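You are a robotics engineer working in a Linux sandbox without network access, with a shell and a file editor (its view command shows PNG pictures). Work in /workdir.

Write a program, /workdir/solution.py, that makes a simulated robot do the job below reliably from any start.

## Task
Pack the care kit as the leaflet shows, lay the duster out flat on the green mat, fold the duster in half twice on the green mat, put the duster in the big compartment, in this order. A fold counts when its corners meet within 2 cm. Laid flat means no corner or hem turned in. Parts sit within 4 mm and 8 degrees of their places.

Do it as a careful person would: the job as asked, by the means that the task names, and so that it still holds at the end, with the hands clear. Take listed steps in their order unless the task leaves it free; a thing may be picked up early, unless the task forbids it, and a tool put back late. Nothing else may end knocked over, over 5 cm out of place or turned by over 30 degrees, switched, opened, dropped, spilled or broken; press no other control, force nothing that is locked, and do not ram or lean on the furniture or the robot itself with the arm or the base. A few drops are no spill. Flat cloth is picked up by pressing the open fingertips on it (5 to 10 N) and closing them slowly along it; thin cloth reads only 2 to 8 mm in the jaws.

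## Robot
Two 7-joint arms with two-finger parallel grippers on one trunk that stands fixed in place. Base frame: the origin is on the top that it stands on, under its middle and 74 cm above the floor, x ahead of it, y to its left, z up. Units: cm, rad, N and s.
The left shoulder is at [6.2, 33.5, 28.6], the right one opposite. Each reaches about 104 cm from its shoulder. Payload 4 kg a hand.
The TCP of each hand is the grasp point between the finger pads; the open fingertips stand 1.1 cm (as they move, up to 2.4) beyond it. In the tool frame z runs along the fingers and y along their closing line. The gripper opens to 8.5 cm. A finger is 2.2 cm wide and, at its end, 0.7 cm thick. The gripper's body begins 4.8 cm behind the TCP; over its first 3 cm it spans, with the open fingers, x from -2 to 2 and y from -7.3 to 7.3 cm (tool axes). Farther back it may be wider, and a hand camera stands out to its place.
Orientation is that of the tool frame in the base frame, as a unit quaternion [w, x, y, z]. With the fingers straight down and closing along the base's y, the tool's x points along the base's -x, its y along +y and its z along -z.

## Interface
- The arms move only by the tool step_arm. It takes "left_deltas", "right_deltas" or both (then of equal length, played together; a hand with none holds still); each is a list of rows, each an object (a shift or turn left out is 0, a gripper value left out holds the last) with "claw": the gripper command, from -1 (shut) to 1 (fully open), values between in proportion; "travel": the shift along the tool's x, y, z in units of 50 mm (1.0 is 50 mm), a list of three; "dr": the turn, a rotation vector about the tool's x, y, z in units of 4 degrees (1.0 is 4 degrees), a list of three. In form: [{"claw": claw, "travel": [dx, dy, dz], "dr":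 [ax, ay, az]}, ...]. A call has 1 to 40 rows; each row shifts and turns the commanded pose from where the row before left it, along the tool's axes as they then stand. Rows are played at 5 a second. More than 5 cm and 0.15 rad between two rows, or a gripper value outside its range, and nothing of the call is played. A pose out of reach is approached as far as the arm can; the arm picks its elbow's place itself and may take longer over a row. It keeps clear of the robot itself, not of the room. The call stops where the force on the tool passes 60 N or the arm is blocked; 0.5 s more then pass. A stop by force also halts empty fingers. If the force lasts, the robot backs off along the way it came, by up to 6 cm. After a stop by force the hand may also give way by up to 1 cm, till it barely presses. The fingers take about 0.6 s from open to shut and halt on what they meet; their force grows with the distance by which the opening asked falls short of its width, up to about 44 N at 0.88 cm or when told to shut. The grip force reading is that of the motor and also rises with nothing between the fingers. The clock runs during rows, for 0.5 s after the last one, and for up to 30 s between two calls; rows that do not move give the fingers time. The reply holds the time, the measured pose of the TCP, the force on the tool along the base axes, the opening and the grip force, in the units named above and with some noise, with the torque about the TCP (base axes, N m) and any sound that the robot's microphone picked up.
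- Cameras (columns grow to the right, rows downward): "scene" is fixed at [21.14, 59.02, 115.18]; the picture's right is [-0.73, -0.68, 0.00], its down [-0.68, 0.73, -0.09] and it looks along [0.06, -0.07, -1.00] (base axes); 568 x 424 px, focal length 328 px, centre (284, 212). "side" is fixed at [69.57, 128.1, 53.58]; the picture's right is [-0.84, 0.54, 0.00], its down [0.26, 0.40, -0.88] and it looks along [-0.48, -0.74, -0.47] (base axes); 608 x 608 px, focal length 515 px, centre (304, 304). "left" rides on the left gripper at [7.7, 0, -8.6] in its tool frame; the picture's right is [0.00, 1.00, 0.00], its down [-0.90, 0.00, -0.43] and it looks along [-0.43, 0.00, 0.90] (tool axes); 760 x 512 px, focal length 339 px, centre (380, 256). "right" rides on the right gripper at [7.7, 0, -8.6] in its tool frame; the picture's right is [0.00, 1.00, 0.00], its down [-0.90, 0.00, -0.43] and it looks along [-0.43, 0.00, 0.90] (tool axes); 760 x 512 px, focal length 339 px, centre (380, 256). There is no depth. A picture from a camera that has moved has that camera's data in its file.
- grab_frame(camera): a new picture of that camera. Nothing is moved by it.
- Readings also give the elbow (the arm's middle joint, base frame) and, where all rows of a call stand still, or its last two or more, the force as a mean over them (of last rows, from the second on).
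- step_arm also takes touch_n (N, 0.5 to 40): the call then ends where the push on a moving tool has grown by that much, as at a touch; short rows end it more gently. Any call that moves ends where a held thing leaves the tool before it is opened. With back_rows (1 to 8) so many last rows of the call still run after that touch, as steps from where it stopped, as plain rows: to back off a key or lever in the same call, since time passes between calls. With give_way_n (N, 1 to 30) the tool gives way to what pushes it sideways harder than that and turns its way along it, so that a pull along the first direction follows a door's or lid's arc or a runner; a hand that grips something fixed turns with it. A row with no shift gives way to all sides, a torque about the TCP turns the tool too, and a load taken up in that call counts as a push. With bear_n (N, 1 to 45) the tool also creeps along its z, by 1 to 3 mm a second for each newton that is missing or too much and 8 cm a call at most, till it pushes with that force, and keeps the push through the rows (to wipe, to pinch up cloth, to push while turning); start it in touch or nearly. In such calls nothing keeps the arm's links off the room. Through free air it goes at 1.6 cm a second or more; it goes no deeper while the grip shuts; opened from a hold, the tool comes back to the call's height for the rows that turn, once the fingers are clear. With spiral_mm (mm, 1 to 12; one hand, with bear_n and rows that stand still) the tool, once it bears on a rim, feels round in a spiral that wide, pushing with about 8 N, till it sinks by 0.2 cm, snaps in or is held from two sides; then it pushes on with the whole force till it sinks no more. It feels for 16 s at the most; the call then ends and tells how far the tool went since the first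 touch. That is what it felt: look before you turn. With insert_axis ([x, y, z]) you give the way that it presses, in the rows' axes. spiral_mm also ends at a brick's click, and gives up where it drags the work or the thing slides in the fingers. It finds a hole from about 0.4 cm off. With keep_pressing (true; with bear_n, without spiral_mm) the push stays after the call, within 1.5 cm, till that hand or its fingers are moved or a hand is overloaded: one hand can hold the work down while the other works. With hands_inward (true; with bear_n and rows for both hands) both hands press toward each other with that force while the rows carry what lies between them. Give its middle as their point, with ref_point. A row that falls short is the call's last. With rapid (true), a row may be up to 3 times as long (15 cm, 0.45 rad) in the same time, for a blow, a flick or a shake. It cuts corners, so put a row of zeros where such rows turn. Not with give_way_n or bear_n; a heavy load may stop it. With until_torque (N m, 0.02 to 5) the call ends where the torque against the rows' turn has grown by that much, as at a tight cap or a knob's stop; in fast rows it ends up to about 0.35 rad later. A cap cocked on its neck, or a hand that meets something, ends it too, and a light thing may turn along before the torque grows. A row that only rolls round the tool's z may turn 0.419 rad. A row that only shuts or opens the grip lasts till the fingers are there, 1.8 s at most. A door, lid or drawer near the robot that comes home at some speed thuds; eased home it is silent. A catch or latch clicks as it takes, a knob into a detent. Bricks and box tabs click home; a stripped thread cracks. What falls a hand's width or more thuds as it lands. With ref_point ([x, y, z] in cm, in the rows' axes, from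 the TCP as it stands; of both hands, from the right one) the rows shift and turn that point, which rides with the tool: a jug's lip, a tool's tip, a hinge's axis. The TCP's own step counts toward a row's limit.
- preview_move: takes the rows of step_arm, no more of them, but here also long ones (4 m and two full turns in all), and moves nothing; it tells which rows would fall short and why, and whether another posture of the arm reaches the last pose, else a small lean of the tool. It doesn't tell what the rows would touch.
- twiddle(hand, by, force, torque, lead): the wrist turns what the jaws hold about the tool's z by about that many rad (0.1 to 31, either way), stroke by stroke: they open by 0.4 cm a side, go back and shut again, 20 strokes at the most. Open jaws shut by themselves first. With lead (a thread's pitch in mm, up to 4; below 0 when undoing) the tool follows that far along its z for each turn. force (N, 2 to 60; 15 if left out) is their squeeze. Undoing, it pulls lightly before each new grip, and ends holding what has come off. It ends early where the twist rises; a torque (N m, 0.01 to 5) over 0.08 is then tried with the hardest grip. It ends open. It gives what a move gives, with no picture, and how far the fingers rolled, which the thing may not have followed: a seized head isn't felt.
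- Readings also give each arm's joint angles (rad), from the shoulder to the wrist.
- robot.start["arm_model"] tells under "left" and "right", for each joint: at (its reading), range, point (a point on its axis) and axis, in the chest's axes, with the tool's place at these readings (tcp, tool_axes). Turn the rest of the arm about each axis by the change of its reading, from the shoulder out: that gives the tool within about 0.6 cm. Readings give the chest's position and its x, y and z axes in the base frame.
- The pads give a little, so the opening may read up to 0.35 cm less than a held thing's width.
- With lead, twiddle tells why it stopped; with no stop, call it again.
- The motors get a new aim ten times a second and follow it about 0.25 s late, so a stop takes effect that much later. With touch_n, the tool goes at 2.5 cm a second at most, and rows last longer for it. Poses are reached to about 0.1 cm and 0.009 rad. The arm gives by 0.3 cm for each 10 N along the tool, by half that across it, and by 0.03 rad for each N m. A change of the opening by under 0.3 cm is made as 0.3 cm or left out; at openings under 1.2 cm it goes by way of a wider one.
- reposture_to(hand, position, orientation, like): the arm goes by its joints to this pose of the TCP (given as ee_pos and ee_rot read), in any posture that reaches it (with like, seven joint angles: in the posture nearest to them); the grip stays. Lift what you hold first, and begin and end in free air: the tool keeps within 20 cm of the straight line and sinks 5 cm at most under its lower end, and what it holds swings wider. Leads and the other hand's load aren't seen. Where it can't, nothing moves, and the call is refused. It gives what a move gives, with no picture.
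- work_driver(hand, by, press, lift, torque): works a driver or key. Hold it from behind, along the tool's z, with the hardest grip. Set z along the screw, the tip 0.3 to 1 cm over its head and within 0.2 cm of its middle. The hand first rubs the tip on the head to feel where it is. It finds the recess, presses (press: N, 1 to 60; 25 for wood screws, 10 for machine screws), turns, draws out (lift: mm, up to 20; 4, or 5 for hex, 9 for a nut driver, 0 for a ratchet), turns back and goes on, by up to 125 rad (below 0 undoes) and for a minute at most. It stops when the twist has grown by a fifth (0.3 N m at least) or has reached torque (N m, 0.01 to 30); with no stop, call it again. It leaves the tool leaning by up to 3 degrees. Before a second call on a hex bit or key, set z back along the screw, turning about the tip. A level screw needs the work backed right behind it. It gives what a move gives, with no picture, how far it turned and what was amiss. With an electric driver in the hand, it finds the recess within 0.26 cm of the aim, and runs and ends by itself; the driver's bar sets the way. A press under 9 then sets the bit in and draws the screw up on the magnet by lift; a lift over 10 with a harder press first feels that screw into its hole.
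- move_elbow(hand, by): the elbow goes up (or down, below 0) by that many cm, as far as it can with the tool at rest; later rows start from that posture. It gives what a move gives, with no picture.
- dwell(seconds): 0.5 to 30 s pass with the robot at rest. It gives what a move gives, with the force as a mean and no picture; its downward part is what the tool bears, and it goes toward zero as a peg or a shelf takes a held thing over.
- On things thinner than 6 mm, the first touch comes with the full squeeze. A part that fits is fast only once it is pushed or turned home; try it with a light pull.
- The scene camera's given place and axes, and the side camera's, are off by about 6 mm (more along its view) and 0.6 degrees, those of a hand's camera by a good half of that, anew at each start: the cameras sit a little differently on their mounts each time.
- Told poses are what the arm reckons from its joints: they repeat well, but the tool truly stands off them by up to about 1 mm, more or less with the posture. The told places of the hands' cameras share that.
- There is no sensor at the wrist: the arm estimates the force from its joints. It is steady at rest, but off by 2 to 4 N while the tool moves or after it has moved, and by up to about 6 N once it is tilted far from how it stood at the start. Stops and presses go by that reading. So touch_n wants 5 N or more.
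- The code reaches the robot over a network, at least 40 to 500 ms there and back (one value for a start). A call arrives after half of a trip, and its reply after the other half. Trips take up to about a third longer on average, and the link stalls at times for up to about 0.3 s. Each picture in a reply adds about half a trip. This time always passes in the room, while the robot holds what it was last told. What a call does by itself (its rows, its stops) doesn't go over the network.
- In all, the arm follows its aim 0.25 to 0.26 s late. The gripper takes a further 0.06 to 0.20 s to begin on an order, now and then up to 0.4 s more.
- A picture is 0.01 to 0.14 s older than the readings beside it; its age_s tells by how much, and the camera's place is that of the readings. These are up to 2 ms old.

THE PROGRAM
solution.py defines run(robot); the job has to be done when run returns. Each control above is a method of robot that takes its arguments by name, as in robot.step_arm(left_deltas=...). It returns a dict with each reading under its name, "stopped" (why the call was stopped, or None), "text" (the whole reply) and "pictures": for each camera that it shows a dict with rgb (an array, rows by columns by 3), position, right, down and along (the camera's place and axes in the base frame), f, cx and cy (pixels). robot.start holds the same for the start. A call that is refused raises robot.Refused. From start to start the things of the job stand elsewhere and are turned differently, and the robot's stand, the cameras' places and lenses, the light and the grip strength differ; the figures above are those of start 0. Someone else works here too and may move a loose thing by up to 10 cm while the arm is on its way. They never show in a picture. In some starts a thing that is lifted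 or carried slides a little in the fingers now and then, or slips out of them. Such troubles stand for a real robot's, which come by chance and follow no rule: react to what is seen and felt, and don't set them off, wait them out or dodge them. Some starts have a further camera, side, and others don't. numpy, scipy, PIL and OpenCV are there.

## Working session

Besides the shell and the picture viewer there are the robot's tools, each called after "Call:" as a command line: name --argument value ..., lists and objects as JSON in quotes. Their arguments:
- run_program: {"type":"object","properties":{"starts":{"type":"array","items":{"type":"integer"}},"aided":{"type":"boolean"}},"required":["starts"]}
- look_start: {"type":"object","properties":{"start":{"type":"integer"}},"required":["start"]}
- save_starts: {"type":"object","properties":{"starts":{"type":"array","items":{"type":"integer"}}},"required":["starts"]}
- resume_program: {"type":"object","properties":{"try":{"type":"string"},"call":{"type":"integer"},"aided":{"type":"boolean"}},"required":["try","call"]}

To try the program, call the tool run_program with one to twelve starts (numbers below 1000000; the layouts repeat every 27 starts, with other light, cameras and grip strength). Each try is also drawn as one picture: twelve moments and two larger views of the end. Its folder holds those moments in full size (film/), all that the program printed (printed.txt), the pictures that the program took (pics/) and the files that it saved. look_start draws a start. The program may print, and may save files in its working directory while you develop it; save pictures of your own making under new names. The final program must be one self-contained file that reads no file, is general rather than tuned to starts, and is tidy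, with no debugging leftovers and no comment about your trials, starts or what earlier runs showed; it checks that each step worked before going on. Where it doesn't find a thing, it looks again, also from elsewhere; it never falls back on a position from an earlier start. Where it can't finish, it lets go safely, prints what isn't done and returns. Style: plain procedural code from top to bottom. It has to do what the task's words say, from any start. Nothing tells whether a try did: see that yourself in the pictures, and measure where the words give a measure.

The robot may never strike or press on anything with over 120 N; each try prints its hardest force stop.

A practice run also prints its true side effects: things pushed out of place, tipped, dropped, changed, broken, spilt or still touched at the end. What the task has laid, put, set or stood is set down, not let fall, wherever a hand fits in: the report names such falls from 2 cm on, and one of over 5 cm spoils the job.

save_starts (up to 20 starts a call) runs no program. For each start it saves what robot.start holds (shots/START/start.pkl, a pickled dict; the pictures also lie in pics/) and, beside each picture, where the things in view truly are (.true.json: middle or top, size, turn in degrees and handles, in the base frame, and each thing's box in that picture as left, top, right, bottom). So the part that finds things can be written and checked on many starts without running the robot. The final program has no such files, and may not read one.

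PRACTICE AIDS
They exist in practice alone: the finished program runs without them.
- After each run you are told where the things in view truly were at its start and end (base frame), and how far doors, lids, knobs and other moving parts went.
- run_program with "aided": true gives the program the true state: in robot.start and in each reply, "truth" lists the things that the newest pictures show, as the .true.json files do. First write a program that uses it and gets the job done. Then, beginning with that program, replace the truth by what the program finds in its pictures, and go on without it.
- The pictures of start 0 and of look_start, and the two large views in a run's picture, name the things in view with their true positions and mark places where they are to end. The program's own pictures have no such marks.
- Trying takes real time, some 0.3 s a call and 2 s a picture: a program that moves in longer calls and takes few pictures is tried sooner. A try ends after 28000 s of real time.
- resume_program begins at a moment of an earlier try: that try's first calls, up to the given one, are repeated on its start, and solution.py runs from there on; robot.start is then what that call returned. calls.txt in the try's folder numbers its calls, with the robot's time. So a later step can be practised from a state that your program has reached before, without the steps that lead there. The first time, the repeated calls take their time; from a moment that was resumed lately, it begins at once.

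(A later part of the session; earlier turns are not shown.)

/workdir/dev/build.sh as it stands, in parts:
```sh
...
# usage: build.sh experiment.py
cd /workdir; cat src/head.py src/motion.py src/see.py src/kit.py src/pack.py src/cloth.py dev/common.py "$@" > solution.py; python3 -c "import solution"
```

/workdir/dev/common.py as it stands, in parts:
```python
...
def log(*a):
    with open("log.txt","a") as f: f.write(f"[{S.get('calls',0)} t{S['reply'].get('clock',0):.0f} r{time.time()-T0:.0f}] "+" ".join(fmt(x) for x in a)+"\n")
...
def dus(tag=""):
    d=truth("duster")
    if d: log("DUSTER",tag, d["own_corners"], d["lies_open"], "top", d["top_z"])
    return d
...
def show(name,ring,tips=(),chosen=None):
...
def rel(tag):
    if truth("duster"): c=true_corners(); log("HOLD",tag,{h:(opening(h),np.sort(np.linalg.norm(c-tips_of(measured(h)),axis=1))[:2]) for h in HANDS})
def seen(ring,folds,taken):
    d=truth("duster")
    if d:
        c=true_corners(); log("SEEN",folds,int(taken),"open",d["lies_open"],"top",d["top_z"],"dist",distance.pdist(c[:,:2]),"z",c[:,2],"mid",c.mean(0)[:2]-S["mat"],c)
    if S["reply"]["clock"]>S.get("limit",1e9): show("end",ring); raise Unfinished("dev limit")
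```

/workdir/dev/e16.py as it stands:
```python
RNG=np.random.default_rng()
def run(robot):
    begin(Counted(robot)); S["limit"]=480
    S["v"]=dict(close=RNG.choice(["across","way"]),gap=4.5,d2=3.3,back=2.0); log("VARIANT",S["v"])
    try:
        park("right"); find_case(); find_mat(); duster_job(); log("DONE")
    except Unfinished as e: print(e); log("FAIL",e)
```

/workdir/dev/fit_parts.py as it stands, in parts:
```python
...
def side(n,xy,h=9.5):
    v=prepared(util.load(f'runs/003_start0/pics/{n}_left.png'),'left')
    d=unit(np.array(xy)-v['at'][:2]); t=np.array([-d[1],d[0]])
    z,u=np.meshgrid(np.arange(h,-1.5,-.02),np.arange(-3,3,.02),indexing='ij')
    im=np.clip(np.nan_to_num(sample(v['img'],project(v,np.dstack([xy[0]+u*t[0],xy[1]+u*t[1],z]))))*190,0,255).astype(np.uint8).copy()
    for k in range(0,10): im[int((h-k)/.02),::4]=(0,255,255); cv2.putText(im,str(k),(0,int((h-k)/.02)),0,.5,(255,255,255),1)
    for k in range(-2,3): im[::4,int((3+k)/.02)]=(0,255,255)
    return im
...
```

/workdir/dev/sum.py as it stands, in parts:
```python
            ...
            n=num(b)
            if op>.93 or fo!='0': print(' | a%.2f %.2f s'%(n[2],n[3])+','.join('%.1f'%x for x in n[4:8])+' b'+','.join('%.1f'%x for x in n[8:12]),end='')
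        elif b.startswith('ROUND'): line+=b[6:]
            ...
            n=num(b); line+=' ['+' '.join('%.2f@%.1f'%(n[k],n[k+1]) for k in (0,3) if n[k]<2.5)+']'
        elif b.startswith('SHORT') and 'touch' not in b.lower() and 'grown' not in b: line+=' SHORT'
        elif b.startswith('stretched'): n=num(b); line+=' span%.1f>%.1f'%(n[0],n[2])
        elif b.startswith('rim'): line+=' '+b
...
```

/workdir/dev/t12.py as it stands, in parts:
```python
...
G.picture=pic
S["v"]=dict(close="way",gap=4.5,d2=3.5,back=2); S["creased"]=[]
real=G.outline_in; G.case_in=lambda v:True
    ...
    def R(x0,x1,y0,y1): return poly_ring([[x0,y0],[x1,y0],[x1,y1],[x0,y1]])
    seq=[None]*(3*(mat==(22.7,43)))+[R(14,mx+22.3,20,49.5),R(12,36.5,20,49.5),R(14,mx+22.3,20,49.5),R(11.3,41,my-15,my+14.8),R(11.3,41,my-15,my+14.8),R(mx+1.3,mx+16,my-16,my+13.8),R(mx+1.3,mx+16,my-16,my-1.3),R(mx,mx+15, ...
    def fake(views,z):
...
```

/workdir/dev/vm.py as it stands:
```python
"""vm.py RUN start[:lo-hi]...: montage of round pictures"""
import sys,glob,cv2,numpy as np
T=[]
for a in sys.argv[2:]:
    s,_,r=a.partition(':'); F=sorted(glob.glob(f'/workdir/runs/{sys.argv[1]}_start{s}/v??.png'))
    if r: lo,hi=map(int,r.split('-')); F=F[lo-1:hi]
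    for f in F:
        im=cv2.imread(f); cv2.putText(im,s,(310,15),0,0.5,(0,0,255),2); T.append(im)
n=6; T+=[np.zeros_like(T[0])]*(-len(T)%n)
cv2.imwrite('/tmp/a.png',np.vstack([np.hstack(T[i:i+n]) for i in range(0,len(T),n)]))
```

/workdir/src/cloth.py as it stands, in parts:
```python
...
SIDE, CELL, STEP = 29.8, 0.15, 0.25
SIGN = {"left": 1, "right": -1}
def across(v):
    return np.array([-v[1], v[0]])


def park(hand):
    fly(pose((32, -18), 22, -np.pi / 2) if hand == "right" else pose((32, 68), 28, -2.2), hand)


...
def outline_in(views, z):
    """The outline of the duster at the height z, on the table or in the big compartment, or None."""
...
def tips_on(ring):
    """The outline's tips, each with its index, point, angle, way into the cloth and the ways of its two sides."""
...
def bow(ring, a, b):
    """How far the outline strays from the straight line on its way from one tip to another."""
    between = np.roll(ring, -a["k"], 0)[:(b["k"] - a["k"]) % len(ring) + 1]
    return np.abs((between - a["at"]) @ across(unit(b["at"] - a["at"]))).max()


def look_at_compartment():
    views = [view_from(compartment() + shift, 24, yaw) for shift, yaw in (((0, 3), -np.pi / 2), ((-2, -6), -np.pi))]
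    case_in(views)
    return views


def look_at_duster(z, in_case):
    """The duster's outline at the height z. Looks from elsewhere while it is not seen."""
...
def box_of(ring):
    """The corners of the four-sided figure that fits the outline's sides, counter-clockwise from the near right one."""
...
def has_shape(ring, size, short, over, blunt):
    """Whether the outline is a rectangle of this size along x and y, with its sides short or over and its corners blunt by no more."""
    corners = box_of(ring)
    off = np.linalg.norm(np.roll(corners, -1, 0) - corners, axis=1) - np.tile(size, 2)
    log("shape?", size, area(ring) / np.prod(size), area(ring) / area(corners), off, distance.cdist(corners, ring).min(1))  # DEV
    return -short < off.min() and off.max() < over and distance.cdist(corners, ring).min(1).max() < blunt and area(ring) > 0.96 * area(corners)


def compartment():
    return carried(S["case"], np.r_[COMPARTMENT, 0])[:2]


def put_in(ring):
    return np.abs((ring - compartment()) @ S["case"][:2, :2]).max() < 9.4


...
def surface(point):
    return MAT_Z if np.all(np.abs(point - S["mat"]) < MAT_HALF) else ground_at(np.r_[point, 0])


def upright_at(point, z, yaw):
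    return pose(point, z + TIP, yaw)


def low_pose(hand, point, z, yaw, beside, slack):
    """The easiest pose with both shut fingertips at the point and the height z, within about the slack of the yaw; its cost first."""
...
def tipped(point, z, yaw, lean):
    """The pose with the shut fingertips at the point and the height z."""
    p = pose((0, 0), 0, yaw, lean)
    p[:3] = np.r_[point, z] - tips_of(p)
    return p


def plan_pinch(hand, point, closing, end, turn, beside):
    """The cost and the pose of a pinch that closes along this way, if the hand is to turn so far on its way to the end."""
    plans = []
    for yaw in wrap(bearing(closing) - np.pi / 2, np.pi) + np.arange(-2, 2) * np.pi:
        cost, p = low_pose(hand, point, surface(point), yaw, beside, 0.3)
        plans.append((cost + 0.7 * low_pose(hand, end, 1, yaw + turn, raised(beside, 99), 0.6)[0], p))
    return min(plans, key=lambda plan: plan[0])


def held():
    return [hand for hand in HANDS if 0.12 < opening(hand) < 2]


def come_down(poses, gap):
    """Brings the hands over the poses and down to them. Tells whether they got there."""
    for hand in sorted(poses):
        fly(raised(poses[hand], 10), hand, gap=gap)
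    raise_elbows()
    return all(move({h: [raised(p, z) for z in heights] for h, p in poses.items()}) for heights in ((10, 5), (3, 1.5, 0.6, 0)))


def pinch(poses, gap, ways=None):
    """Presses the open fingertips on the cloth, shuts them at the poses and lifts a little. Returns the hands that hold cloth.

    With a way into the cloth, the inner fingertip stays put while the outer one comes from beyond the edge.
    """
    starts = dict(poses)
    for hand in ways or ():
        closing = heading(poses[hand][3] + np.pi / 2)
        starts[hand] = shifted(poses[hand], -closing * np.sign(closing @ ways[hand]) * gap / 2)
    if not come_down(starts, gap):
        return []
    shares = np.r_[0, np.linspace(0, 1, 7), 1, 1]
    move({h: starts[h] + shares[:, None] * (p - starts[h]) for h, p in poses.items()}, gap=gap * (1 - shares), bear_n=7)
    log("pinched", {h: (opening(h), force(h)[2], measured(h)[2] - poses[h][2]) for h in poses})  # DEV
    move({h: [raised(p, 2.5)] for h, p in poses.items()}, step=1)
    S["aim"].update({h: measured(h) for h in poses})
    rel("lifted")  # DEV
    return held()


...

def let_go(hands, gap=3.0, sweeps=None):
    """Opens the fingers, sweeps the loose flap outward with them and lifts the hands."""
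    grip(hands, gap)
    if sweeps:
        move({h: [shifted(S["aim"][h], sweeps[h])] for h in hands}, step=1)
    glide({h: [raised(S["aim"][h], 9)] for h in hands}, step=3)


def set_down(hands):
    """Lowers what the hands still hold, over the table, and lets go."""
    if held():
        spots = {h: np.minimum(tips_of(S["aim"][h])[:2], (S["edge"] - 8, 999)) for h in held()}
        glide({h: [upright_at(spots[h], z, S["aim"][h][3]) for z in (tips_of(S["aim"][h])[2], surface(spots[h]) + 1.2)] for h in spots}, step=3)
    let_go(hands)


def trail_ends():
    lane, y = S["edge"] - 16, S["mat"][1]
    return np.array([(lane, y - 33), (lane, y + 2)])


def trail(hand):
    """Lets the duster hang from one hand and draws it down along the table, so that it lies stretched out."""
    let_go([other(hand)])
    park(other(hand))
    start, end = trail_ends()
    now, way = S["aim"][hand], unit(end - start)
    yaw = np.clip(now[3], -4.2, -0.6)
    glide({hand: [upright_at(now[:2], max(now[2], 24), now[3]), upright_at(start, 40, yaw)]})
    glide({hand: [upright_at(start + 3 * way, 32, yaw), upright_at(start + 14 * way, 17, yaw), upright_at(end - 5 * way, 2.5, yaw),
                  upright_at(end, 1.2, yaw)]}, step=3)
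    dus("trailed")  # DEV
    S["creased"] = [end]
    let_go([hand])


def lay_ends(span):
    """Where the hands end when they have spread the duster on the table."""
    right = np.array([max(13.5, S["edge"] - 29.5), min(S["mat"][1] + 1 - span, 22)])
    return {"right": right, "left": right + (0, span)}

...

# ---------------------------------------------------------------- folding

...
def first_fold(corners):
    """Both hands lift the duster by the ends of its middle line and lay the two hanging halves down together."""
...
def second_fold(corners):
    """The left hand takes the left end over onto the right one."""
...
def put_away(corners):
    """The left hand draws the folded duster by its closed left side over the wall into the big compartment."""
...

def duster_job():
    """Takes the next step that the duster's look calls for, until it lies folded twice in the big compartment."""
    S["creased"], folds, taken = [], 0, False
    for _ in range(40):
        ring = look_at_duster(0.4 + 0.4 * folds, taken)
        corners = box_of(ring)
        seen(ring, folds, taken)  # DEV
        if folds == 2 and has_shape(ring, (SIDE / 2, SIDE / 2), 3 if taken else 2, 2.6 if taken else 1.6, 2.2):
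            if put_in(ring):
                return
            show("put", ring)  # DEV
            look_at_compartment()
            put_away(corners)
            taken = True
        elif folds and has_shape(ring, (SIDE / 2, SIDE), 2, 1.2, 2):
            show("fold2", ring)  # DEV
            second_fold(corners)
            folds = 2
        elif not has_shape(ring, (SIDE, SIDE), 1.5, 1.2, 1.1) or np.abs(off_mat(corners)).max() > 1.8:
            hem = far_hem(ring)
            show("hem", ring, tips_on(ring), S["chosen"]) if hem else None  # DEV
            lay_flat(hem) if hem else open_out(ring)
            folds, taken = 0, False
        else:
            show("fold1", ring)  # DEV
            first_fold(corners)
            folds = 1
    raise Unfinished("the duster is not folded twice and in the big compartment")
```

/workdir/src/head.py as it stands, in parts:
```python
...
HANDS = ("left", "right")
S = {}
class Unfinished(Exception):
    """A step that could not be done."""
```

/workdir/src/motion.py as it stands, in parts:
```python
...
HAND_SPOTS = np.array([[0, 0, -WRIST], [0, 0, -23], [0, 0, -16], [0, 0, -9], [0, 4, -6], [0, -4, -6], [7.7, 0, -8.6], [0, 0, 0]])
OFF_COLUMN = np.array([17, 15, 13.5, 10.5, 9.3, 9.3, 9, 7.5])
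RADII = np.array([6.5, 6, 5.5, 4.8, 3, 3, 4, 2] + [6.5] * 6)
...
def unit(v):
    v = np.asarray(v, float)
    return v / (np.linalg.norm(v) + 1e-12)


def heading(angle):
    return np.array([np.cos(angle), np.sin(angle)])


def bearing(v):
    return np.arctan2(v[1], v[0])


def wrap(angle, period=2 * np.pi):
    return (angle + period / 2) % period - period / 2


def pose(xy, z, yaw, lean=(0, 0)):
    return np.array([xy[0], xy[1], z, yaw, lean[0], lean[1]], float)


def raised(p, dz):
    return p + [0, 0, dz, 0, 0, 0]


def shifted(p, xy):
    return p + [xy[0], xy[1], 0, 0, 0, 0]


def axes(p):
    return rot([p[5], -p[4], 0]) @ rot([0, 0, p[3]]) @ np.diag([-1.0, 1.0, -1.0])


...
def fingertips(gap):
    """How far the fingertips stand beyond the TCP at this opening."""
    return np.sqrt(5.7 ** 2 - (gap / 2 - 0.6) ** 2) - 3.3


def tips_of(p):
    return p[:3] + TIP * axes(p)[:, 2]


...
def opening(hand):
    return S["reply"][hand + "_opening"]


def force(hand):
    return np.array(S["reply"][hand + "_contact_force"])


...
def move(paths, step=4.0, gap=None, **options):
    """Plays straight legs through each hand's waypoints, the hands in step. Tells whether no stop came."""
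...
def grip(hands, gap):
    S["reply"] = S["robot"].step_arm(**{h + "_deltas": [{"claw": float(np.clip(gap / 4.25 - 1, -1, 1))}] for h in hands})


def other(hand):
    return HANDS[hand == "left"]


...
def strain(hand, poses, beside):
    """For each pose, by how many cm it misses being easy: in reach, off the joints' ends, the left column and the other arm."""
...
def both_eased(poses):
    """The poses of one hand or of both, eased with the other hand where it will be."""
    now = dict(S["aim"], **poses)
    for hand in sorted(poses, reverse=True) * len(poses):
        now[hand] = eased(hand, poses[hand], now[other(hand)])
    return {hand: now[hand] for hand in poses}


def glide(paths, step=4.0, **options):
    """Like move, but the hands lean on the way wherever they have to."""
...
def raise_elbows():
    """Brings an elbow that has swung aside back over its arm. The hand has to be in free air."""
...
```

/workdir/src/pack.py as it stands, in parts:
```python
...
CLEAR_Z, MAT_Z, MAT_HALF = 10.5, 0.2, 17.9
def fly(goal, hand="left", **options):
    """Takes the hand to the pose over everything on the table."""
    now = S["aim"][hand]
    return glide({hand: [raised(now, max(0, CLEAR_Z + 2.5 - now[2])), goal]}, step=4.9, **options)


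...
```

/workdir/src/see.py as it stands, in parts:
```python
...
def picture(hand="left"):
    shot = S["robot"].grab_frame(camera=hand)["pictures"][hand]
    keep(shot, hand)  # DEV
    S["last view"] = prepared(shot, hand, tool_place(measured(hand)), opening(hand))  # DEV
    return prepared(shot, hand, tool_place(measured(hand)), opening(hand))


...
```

View /tmp/a.png

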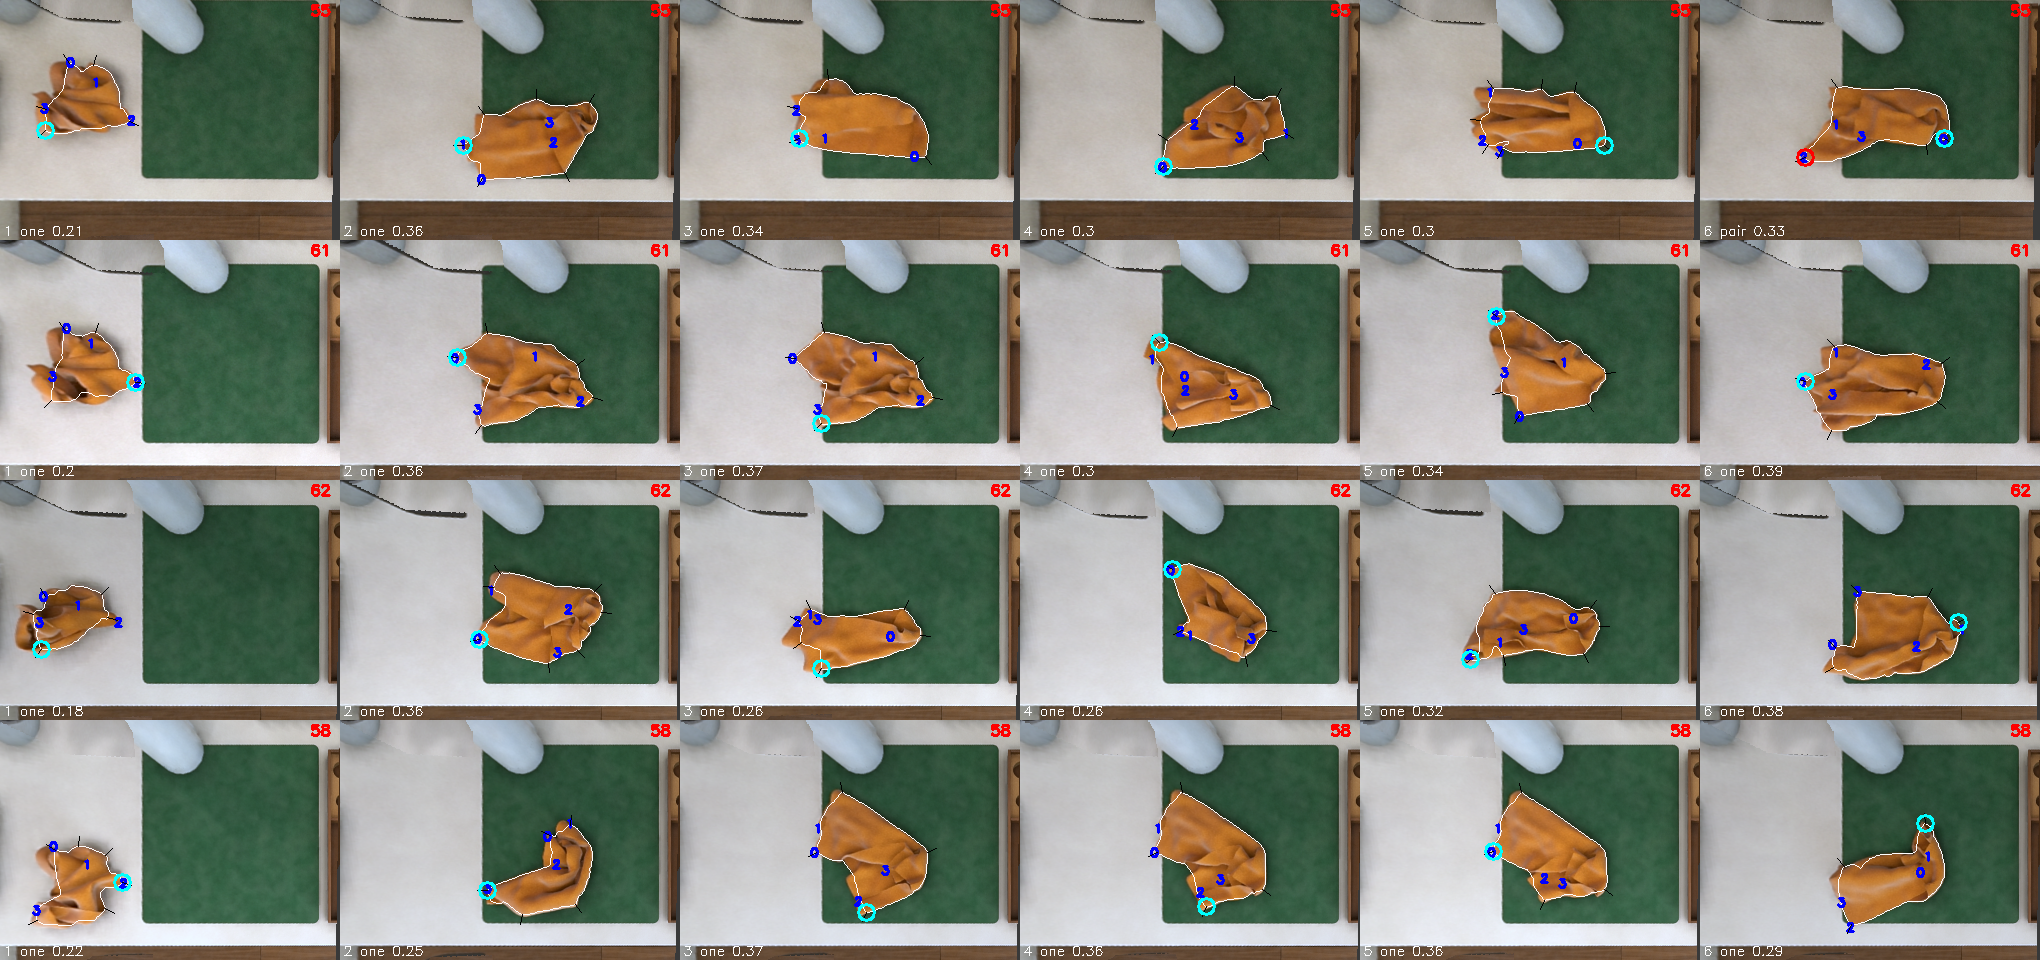

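```bash
cd /workdir
python3 - <<'EOF'
s=open('src/cloth.py').read()
a=s.index("def plan_pinch("); b=s.index("def held(")
s=s[:a]+s[b:]
s=s.replace('''    move({h: starts[h] + shares[:, None] * (p - starts[h]) for h, p in poses.items()}, gap=gap * (1 - shares), bear_n=7)
''','''    if not move({h: starts[h] + shares[:, None] * (p - starts[h]) for h, p in poses.items()}, gap=gap * (1 - shares), bear_n=7):
        grip(poses, 0)
''')
a=s.index("def let_go("); b=s.index("# ---------------------------------------------------------------- folding")
s=s[:a]+'''def let_go(hands, gap=3.0, sweeps=None):
    """Opens the fingers, sweeps the loose flap outward with them, draws them off along themselves and lifts the hands."""
    grip(hands, gap)
    if sweeps:
        move({h: [shifted(S["aim"][h], sweeps[h])] for h in hands}, step=1)
    back = {h: S["aim"][h] - np.r_[4 * axes(S["aim"][h])[:, 2], 0, 0, 0] for h in hands}
    glide({h: [p, raised(p, 6)] for h, p in back.items()}, step=2.5)


def set_down(hands):
    """Lowers what the hands still hold, over the table, and lets go."""
    if held():
        spots = {h: np.minimum(tips_of(S["aim"][h])[:2], (S["edge"] - 8, np.inf)) for h in held()}
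        glide({h: [upright_at(spots[h], z, S["aim"][h][3]) for z in (tips_of(S["aim"][h])[2], surface(spots[h]) + 1.5)] for h in spots}, step=3)
    let_go(hands)


def span_now():
    return tips_of(S["aim"]["left"])[:2] - tips_of(S["aim"]["right"])[:2]


def stretch(most):
    """Moves the hands apart until the cloth between them is taut, by so much at most. Returns a span that leaves it a little slack."""
    before = span_now()  # DEV
    move({h: [shifted(S["aim"][h], (0, SIGN[h] * most / 2))] for h in HANDS}, step=0.4, touch_n=6)
    log("stretched", np.linalg.norm(before), np.linalg.norm(span_now()), {h: (force(h), opening(h)) for h in HANDS}, S["reply"]["stopped"])  # DEV
    return np.linalg.norm(span_now()) - 1


# ---------------------------------------------------------------- opening the duster out
# What trails last when hanging cloth is drawn onto the table is a corner. With one corner held and any other spot, it is the next corner.

def easy_yaw(yaw):
    return np.clip(yaw, -4.0, -0.6)


def trail(hand):
    """Lets the duster hang from one hand and draws it down along the table, toward that hand's side."""
    let_go([other(hand)])
    park(other(hand))
    now, way = S["aim"][hand], ((-19, 38), (-16, 32), (-5, 17), (14, 3), (20, 1.5))
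    path = [upright_at((S["edge"] - 16, S["mat"][1] - 14 + SIGN[hand] * y), z, easy_yaw(now[3])) for y, z in way]
    glide({hand: [upright_at(np.minimum(now[:2], (S["edge"] - 8, np.inf)), max(now[2], 24), now[3])] + path}, step=3.5)
    dus("trailed")  # DEV


def spread():
    """Lets the duster hang taut between the hands and draws it over the table's front edge toward the robot. Tells whether both held on."""
    line, middle = span_now(), np.mean([tips_of(S["aim"][h])[:2] for h in HANDS], axis=0)
    span, turn, edge = np.linalg.norm(line), wrap(np.pi / 2 - bearing(line)), S["edge"]
    hang, yaws = np.array([edge - 9, S["mat"][1] - 13]), {h: (S["aim"][h][3], easy_yaw(S["aim"][h][3] + turn)) for h in HANDS}
    if not glide({h: [upright_at(middle + t * (hang - middle) + SIGN[h] * span / 2 * heading(bearing(line) + t * turn), z, np.interp(t, (0, 1), yaws[h]))
                      for t, z in ((0, 12), (0.25, 22), (0.5, 28), (0.75, 31), (1, 32))] for h in HANDS}):
        return False
    span = stretch(38 - span)
    dus("hanging")  # DEV
    right = np.array([max(14, edge - 29.5), min(S["mat"][1] + 1 - span, 21)])
    ends, way = {"right": right, "left": right + (0, span)}, ((edge - 9, 32), (edge + 2, 32), (edge + 1, 20), (edge - 9, 9), (22, 3))
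    last = {h: low_pose(h, ends[h], 1.5, yaws[h][1], raised(S["aim"][other(h)], 99), 0.6)[1] for h in HANDS}
    return len(held()) == 2 and glide({h: [upright_at((x, ends[h][1]), z, last[h][3]) for x, z in way] + [last[h]] for h in HANDS}, step=3)


def pinch_point(ring, tip):
    """A point behind the tip, deep enough to keep the pinch's crease away from a corner and off the table's edge."""
    points = tip["at"] + S["v"]["deep"] * heading(bearing(tip["way"]) + np.linspace(-0.6, 0.6, 13)).T
    point = max(points, key=lambda point: cv2.pointPolygonTest(np.float32(ring), tuple(point), True))
    return np.minimum(point, (S["edge"] - 3.5, np.inf))


def plan_pinch(hand, ring, trailing, misses):
    """The pose for pinching behind a tip that is sharp, easy to reach and far along the trailing way; or None."""
    beside, best = S["aim"][other(hand)], (np.inf, None)
    for tip in tips_on(ring):
        point = pinch_point(ring, tip) + np.random.uniform(-1, 1, 2) * min(misses, 1)
        line = SIGN[hand] * (point - tips_of(beside)[:2]) if held() else np.array([0, 20])
        turn = wrap(np.pi / 2 - bearing(line))
        closing = across(line) if S["v"]["close"] == "across" and trailing[0] else tip["way"]
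        for yaw in wrap(bearing(closing) - np.pi / 2, np.pi) + np.arange(-2, 2) * np.pi:
            hard, p = low_pose(hand, point, surface(point), yaw, beside, 0.3)
            cost = (0.5 * hard + abs(easy_yaw(p[3] + turn) - p[3] - turn) + 3 * max(tip["angle"], 1.4) - tip["at"] @ trailing
                    + max(0, np.linalg.norm(line) - 25) * trailing[0])
            if cost < best[0] and abs(turn) < 2.3 and np.linalg.norm(line) > 11 and strain(hand, p[None], beside)[0] < 1:
                best = cost, p
                S["chosen"] = {hand: tip}  # DEV
    return best[1]


def look_beside(hand):
    """The outline as the free hand sees it while the other one holds on."""
    fly(pose((33, S["mat"][1] + 10), 35, -np.pi / 2) if hand == "left" else pose((38, S["mat"][1] - 23), 35, -np.pi), hand, gap=8.5)
    raise_elbows()
    views = [picture(hand)]
    S["last views"] = views * 2  # DEV
    return outline_in(views, 0.4)


def open_out(ring):
    """Hand over hand: one hand keeps its hold while the other takes the corner that trails, until a whole hem lies on the far side."""
    hand, trailing, misses = "left", np.zeros(2), 0
    for _ in range(9):
        p = plan_pinch(hand, ring, trailing, misses)
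        show(hand, ring, tips_on(ring), S.get("chosen"))  # DEV
        if p is None:
            break
        misses = 0 if hand in pinch({hand: p}, S["v"]["gap"] + 0.7 * min(misses, 3)) else misses + 1
        if len(held()) == 2 and spread():
            trailing = np.array([1, 0])
            hand = hand if opening(hand) > max(0.38, opening(other(hand))) else other(hand)
        elif not held():
            break
        elif not misses:
            hand = other(held()[0])
            trailing = np.array([0, SIGN[hand]])
            trail(other(hand))
        let_go([hand])
        ring = look_beside(hand)
        seen(ring, 0, False)  # DEV
        if ring is None or far_hem(ring, 0):
            break
    set_down(HANDS)


# ---------------------------------------------------------------- laying the duster flat
# A pinch creases the cloth, and a creased corner stays turned in. So the corners are slid over the table's edge and taken by their faces.

def far_hem(ring, slack):
    """The two corners of a whole hem on the duster's far side, for each hand; or None. Slack, from 0 to 1, makes the test milder."""
    for a, b in itertools.permutations(tips_on(ring), 2):
        line = b["at"] - a["at"]
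        square = all(1.2 - 0.1 * slack < tip["angle"] < 1.85 + 0.15 * slack for tip in (a, b))
        if 27 - slack < np.linalg.norm(line) < 31.5 and unit(line)[1] > 0.86 - 0.06 * slack and bow(ring, a, b) < 2 + slack and square:
            S["chosen"] = {"right": a, "left": b}  # DEV
            return {"right": a["at"], "left": b["at"]}
    return None


def slide(line, start, goal):
    """Both hands press on the duster at the ends of this line and slide its middle from the start to the goal, turning it along y."""
    turn, half = wrap(np.pi / 2 - bearing(line)), np.linalg.norm(line) / 2
    marks = [both_eased({h: upright_at(start + t * (goal - start) + SIGN[h] * half * heading(bearing(line) + t * turn), MAT_Z + 0.3,
                                       (t - 1) * turn - np.pi / 2) for h in HANDS}) for t in (0, 0, 0, 0.25, 0.5, 0.75, 1)]
    done = come_down(marks[0], 0) and move({h: [mark[h] for mark in marks] for h in HANDS}, step=0.8, bear_n=4)
    dus("slid")  # DEV
    glide({h: [raised(S["aim"][h], 9)] for h in HANDS}, step=3)
    return done


def slide_hem(hem, beyond):
    """Slides the hem to so far beyond the table's front edge."""
    line = hem["left"] - hem["right"]
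    start = (hem["left"] + hem["right"]) / 2 + 4.5 * across(unit(line))
    return slide(line - 9 * unit(line), start, np.array([S["edge"] + beyond - 4.5, np.clip(start[1], 30, 38)]))


def at_edge(hand, y, z, gap):
    """The pose that points along the table's front edge, with the lower fingertip just off it at this y and z."""
    p = pose((S["edge"] + 1.7, y), z, SIGN[hand] * (np.pi / 2 - 0.25) - np.pi / 2, -1.05 * heading(SIGN[hand] * (np.pi / 2 - 0.25)))
    R = axes(p)
    p[:3] += gap / 2 * R[:, 1] * np.sign(R[2, 1]) - fingertips(gap) * R[:, 2]
    return p


def take_corners(ring):
    """Each hand comes from its side and shuts on the corner that hangs over the table's edge. Tells whether both hold."""
    rim = ring[np.abs(ring[:, 0] - S["edge"] + 1.5) < 1, 1]
    log("rim", rim.min(initial=99), rim.max(initial=0))  # DEV
    if not len(rim) or not 24 < np.ptp(rim) < 32:
        return False
    sides, gaps = {"right": rim.min(), "left": rim.max()}, np.r_[np.linspace(8.5, 0, 10), 0, 0]
    outside = {h: at_edge(h, sides[h] + 2.5 * SIGN[h], -5, 8.5) for h in HANDS}
    for hand in HANDS:
        fly(raised(outside[hand], 14), hand, gap=8.5)
    raise_elbows()
    if move({h: [outside[h], shifted(outside[h], (0, -4.3 * SIGN[h]))] for h in HANDS}, step=1.5):
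        move({h: [at_edge(h, sides[h] - 1.8 * SIGN[h], 0.2 - 5.2 * gap / 8.5, gap) for gap in gaps] for h in HANDS}, gap=gaps)
    rel("corners")  # DEV
    if len(held()) < 2:
        let_go(HANDS)
    return len(held()) == 2


def turn_over():
    """Lifts the duster by its far corners, lets it hang and draws it over the table's edge onto the mat. Tells whether both held on."""
    move({h: [raised(S["aim"][h], 4)] for h in HANDS}, step=1.5)
    span, edge, y = stretch(6), S["edge"], S["mat"][1] - 2.5

    def at(hand, x, y, z, roll, lean):
        return tipped((x, y + SIGN[hand] * span / 2), z, (SIGN[hand] * (0.5 - roll) - 0.5) * np.pi, (0, -SIGN[hand] * lean))

    ends = np.arange(13, 20, 0.5)
    end = ends[np.argmin(strain("right", np.array([at("right", x, y, 1.8, 0.95, 0.9) for x in ends]), S["aim"]["left"]))]
    way = [(edge - 1, tips_of(S["aim"]["left"])[1] - span / 2, 12, 0.2, 1), (edge - 4, y, 24, 0.4, 0.95), (edge - 4, y, 32, 0.5, 0.9),
           (edge + 3, y, 31, 0.5, 0.9), (edge + 1, y, 20, 0.5, 0.9), (edge - 9, y, 9, 0.7, 0.8)]
    paths = {h: [at(h, *mark) for mark in way + [(end + 9, y, 4, 0.9, lean), (end, y, 1.8, 0.95, lean)]] for h, lean in zip(HANDS, (0.3, 0.9))}
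    return len(held()) == 2 and glide(paths, step=3)


def lay_flat(hem):
    """Lays the duster out by its far hem, which is first drawn back if it is hidden by the table's edge. Tells whether the step worked."""
    if max(corner[0] for corner in hem.values()) > S["edge"] - 1:
        return slide_hem(hem, -5)
    if not (slide_hem(hem, 2.7) and take_corners(look_at_duster(0.2, False))):
        return False
    if not turn_over() and held():
        trail(held()[0])
    dus("laid")  # DEV
    let_go(HANDS, 2.5)
    return True


def off_mat(corners):
    """The shift that brings the flat duster onto the mat, as far as the left arm's column allows."""
    low, high = corners.min(0), corners.max(0)
    least = np.maximum(S["mat"] - MAT_HALF, (S["shoulder"]["left"][0] + 5.3, 0))
    return np.maximum(least - low, np.minimum(0, S["mat"] + MAT_HALF - high))


def slide_onto_mat(corners):
    """Slides the flat duster by two spots behind its near hem."""
    line = corners[3] - corners[0]
    start = (corners[0] + corners[3]) / 2 - 7 * across(unit(line))
    square = corners.mean(0) + SIDE / 2 * np.array([(-1, -1), (1, 1)])
    slide(18 * unit(line), start, corners.mean(0) + off_mat(square) + (7 - SIDE / 2, 0))


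'''+s[b:]
a=s.index("def duster_job(")
s=s[:a]+'''def duster_job():
    """Takes the next step that the duster's look calls for, until it lies folded twice in the big compartment."""
    folds, taken, stuck = 0, False, 0
    for _ in range(40):
        ring = look_at_duster(0.4 + 0.4 * folds, taken)
        corners = box_of(ring)
        seen(ring, folds, taken)  # DEV
        flat, off = has_shape(ring, (SIDE, SIDE), 1.5, 1.2, 1.1), np.abs(off_mat(corners)).max()
        if folds == 2 and has_shape(ring, (SIDE / 2, SIDE / 2), 3 if taken else 2, 2.6 if taken else 1.6, 2.2):
            if put_in(ring):
                return
            show("put", ring)  # DEV
            look_at_compartment()
            put_away(corners)
            taken = True
        elif folds and has_shape(ring, (SIDE / 2, SIDE), 2, 1.2, 2):
            show("fold2", ring)  # DEV
            second_fold(corners)
            folds = 2
        elif flat and off < 1.5:
            show("fold1", ring)  # DEV
            first_fold(corners)
            folds = 1
        elif flat and off < 6:
            show("slide", ring)  # DEV
            slide_onto_mat(corners)
        elif stuck < 2 and far_hem(ring, 1):
            show("hem", ring, tips_on(ring), S["chosen"])  # DEV
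            folds, taken, stuck = 0, False, stuck + (not lay_flat(far_hem(ring, 1)))
        else:
            open_out(ring)
            folds, taken, stuck = 0, False, 0
    raise Unfinished("the duster is not folded twice and in the big compartment")
'''
open('src/cloth.py','w').write(s)
s=open('src/motion.py').read()
s=s.replace("9.3, 9.3, 9, 7.5]","9.3, 9.3, 10.5, 7.5]")
open('src/motion.py','w').write(s)
s=open('dev/sum.py').read()
s=s.replace("'touch' not in b.lower() and 'grown' not in b","'changed by as much' not in b").replace("(n[0],n[2])","(n[0],n[1])")
s=s.replace("if op>.93 or fo!='0': print","if (op>.93 and n[0]>20) or (fo!='0' and n[0]<20): print")
open('dev/sum.py','w').write(s)
s=open('dev/t12.py').read()
s=s.replace('close="way",','close="across",deep=6.5,').replace("[None]*(3*","[None]*(4*").replace("[R(14,mx+22.3,20,49.5),R(12","[R(14,mx+22.3,20,49.5),R(18,mx+22.3,20,49.5),R(12").replace("R(11.3,41,my-15,my+14.8),","R(14.3,44,my-15,my+14.8),R(11.3,41,my-15,my+14.8),")
open('dev/t12.py','w').write(s)
EOF
sed -i 's/S\["v"\]=dict(close=RNG.choice(\["across","way"\]),gap=4.5,/S["v"]=dict(close=RNG.choice(["across","way"]),gap=RNG.choice([3.4,4.5]),deep=6.0,/; s/S\["limit"\]=480/S["limit"]=400/' dev/e16.py; dev/build.sh dev/e16.py; python3 dev/t12.py 2>&1 | grep -v SHORT | tail -50 | cut -c1-160
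```

```text
[3 t10 r0] ROUND 1 left
[15 t34 r1] ROUND 2 right
[26 t60 r1] ROUND 3 left
[37 t88 r1] ROUND 4 right
[54 t129 r2] ROUND 5 hem
[63 t150 r2] ROUND 6 hem
[84 t210 r2] ROUND 7 slide
[93 t232 r3] ROUND 8 fold1
[106 t261 r3] ROUND 9 slide
[115 t282 r3] ROUND 10 fold1
[128 t312 r3] ROUND 11 fold2
[140 t338 r4] ROUND 12 put
[153 t368 r4] stroked [27.20 72.50] [0 -2] [0.00 0.00 0.00]
[162 t394 r4] ROUND 13 hem
[171 t414 r4] ROUND 14 hem
[180 t434 r4] ROUND 15 hem
[201 t493 r5] ROUND 16 slide
[210 t514 r5] ROUND 17 fold1
[223 t545 r5] ROUND 18 slide
[232 t566 r6] ROUND 19 fold1
[245 t596 r6] ROUND 20 fold2
[257 t623 r6] ROUND 21 put
[270 t653 r6] stroked [22.20 77.50] [0 -2] [0.00 0.00 0.00]
[279 t675 r7] ROUND 22 slide
[288 t695 r7] ROUND 23 hem
[297 t716 r7] ROUND 24 hem
[318 t776 r8] ROUND 25 slide
[327 t797 r8] ROUND 26 fold1
[340 t826 r8] ROUND 27 slide
[349 t846 r8] ROUND 28 fold1
[362 t875 r9] ROUND 29 fold2
[374 t902 r9] ROUND 30 put
[387 t931 r9] stroked [27.20 67.50] [0 -2] [0.00 0.00 0.00]
MAT (22.7, 43)
3.864619493484497 385.7999999999999
MAT (17.7, 48)
2.5718343257904053 666.7999999999996
MAT (22.7, 38)
2.836378574371338 948.9999999999993
```

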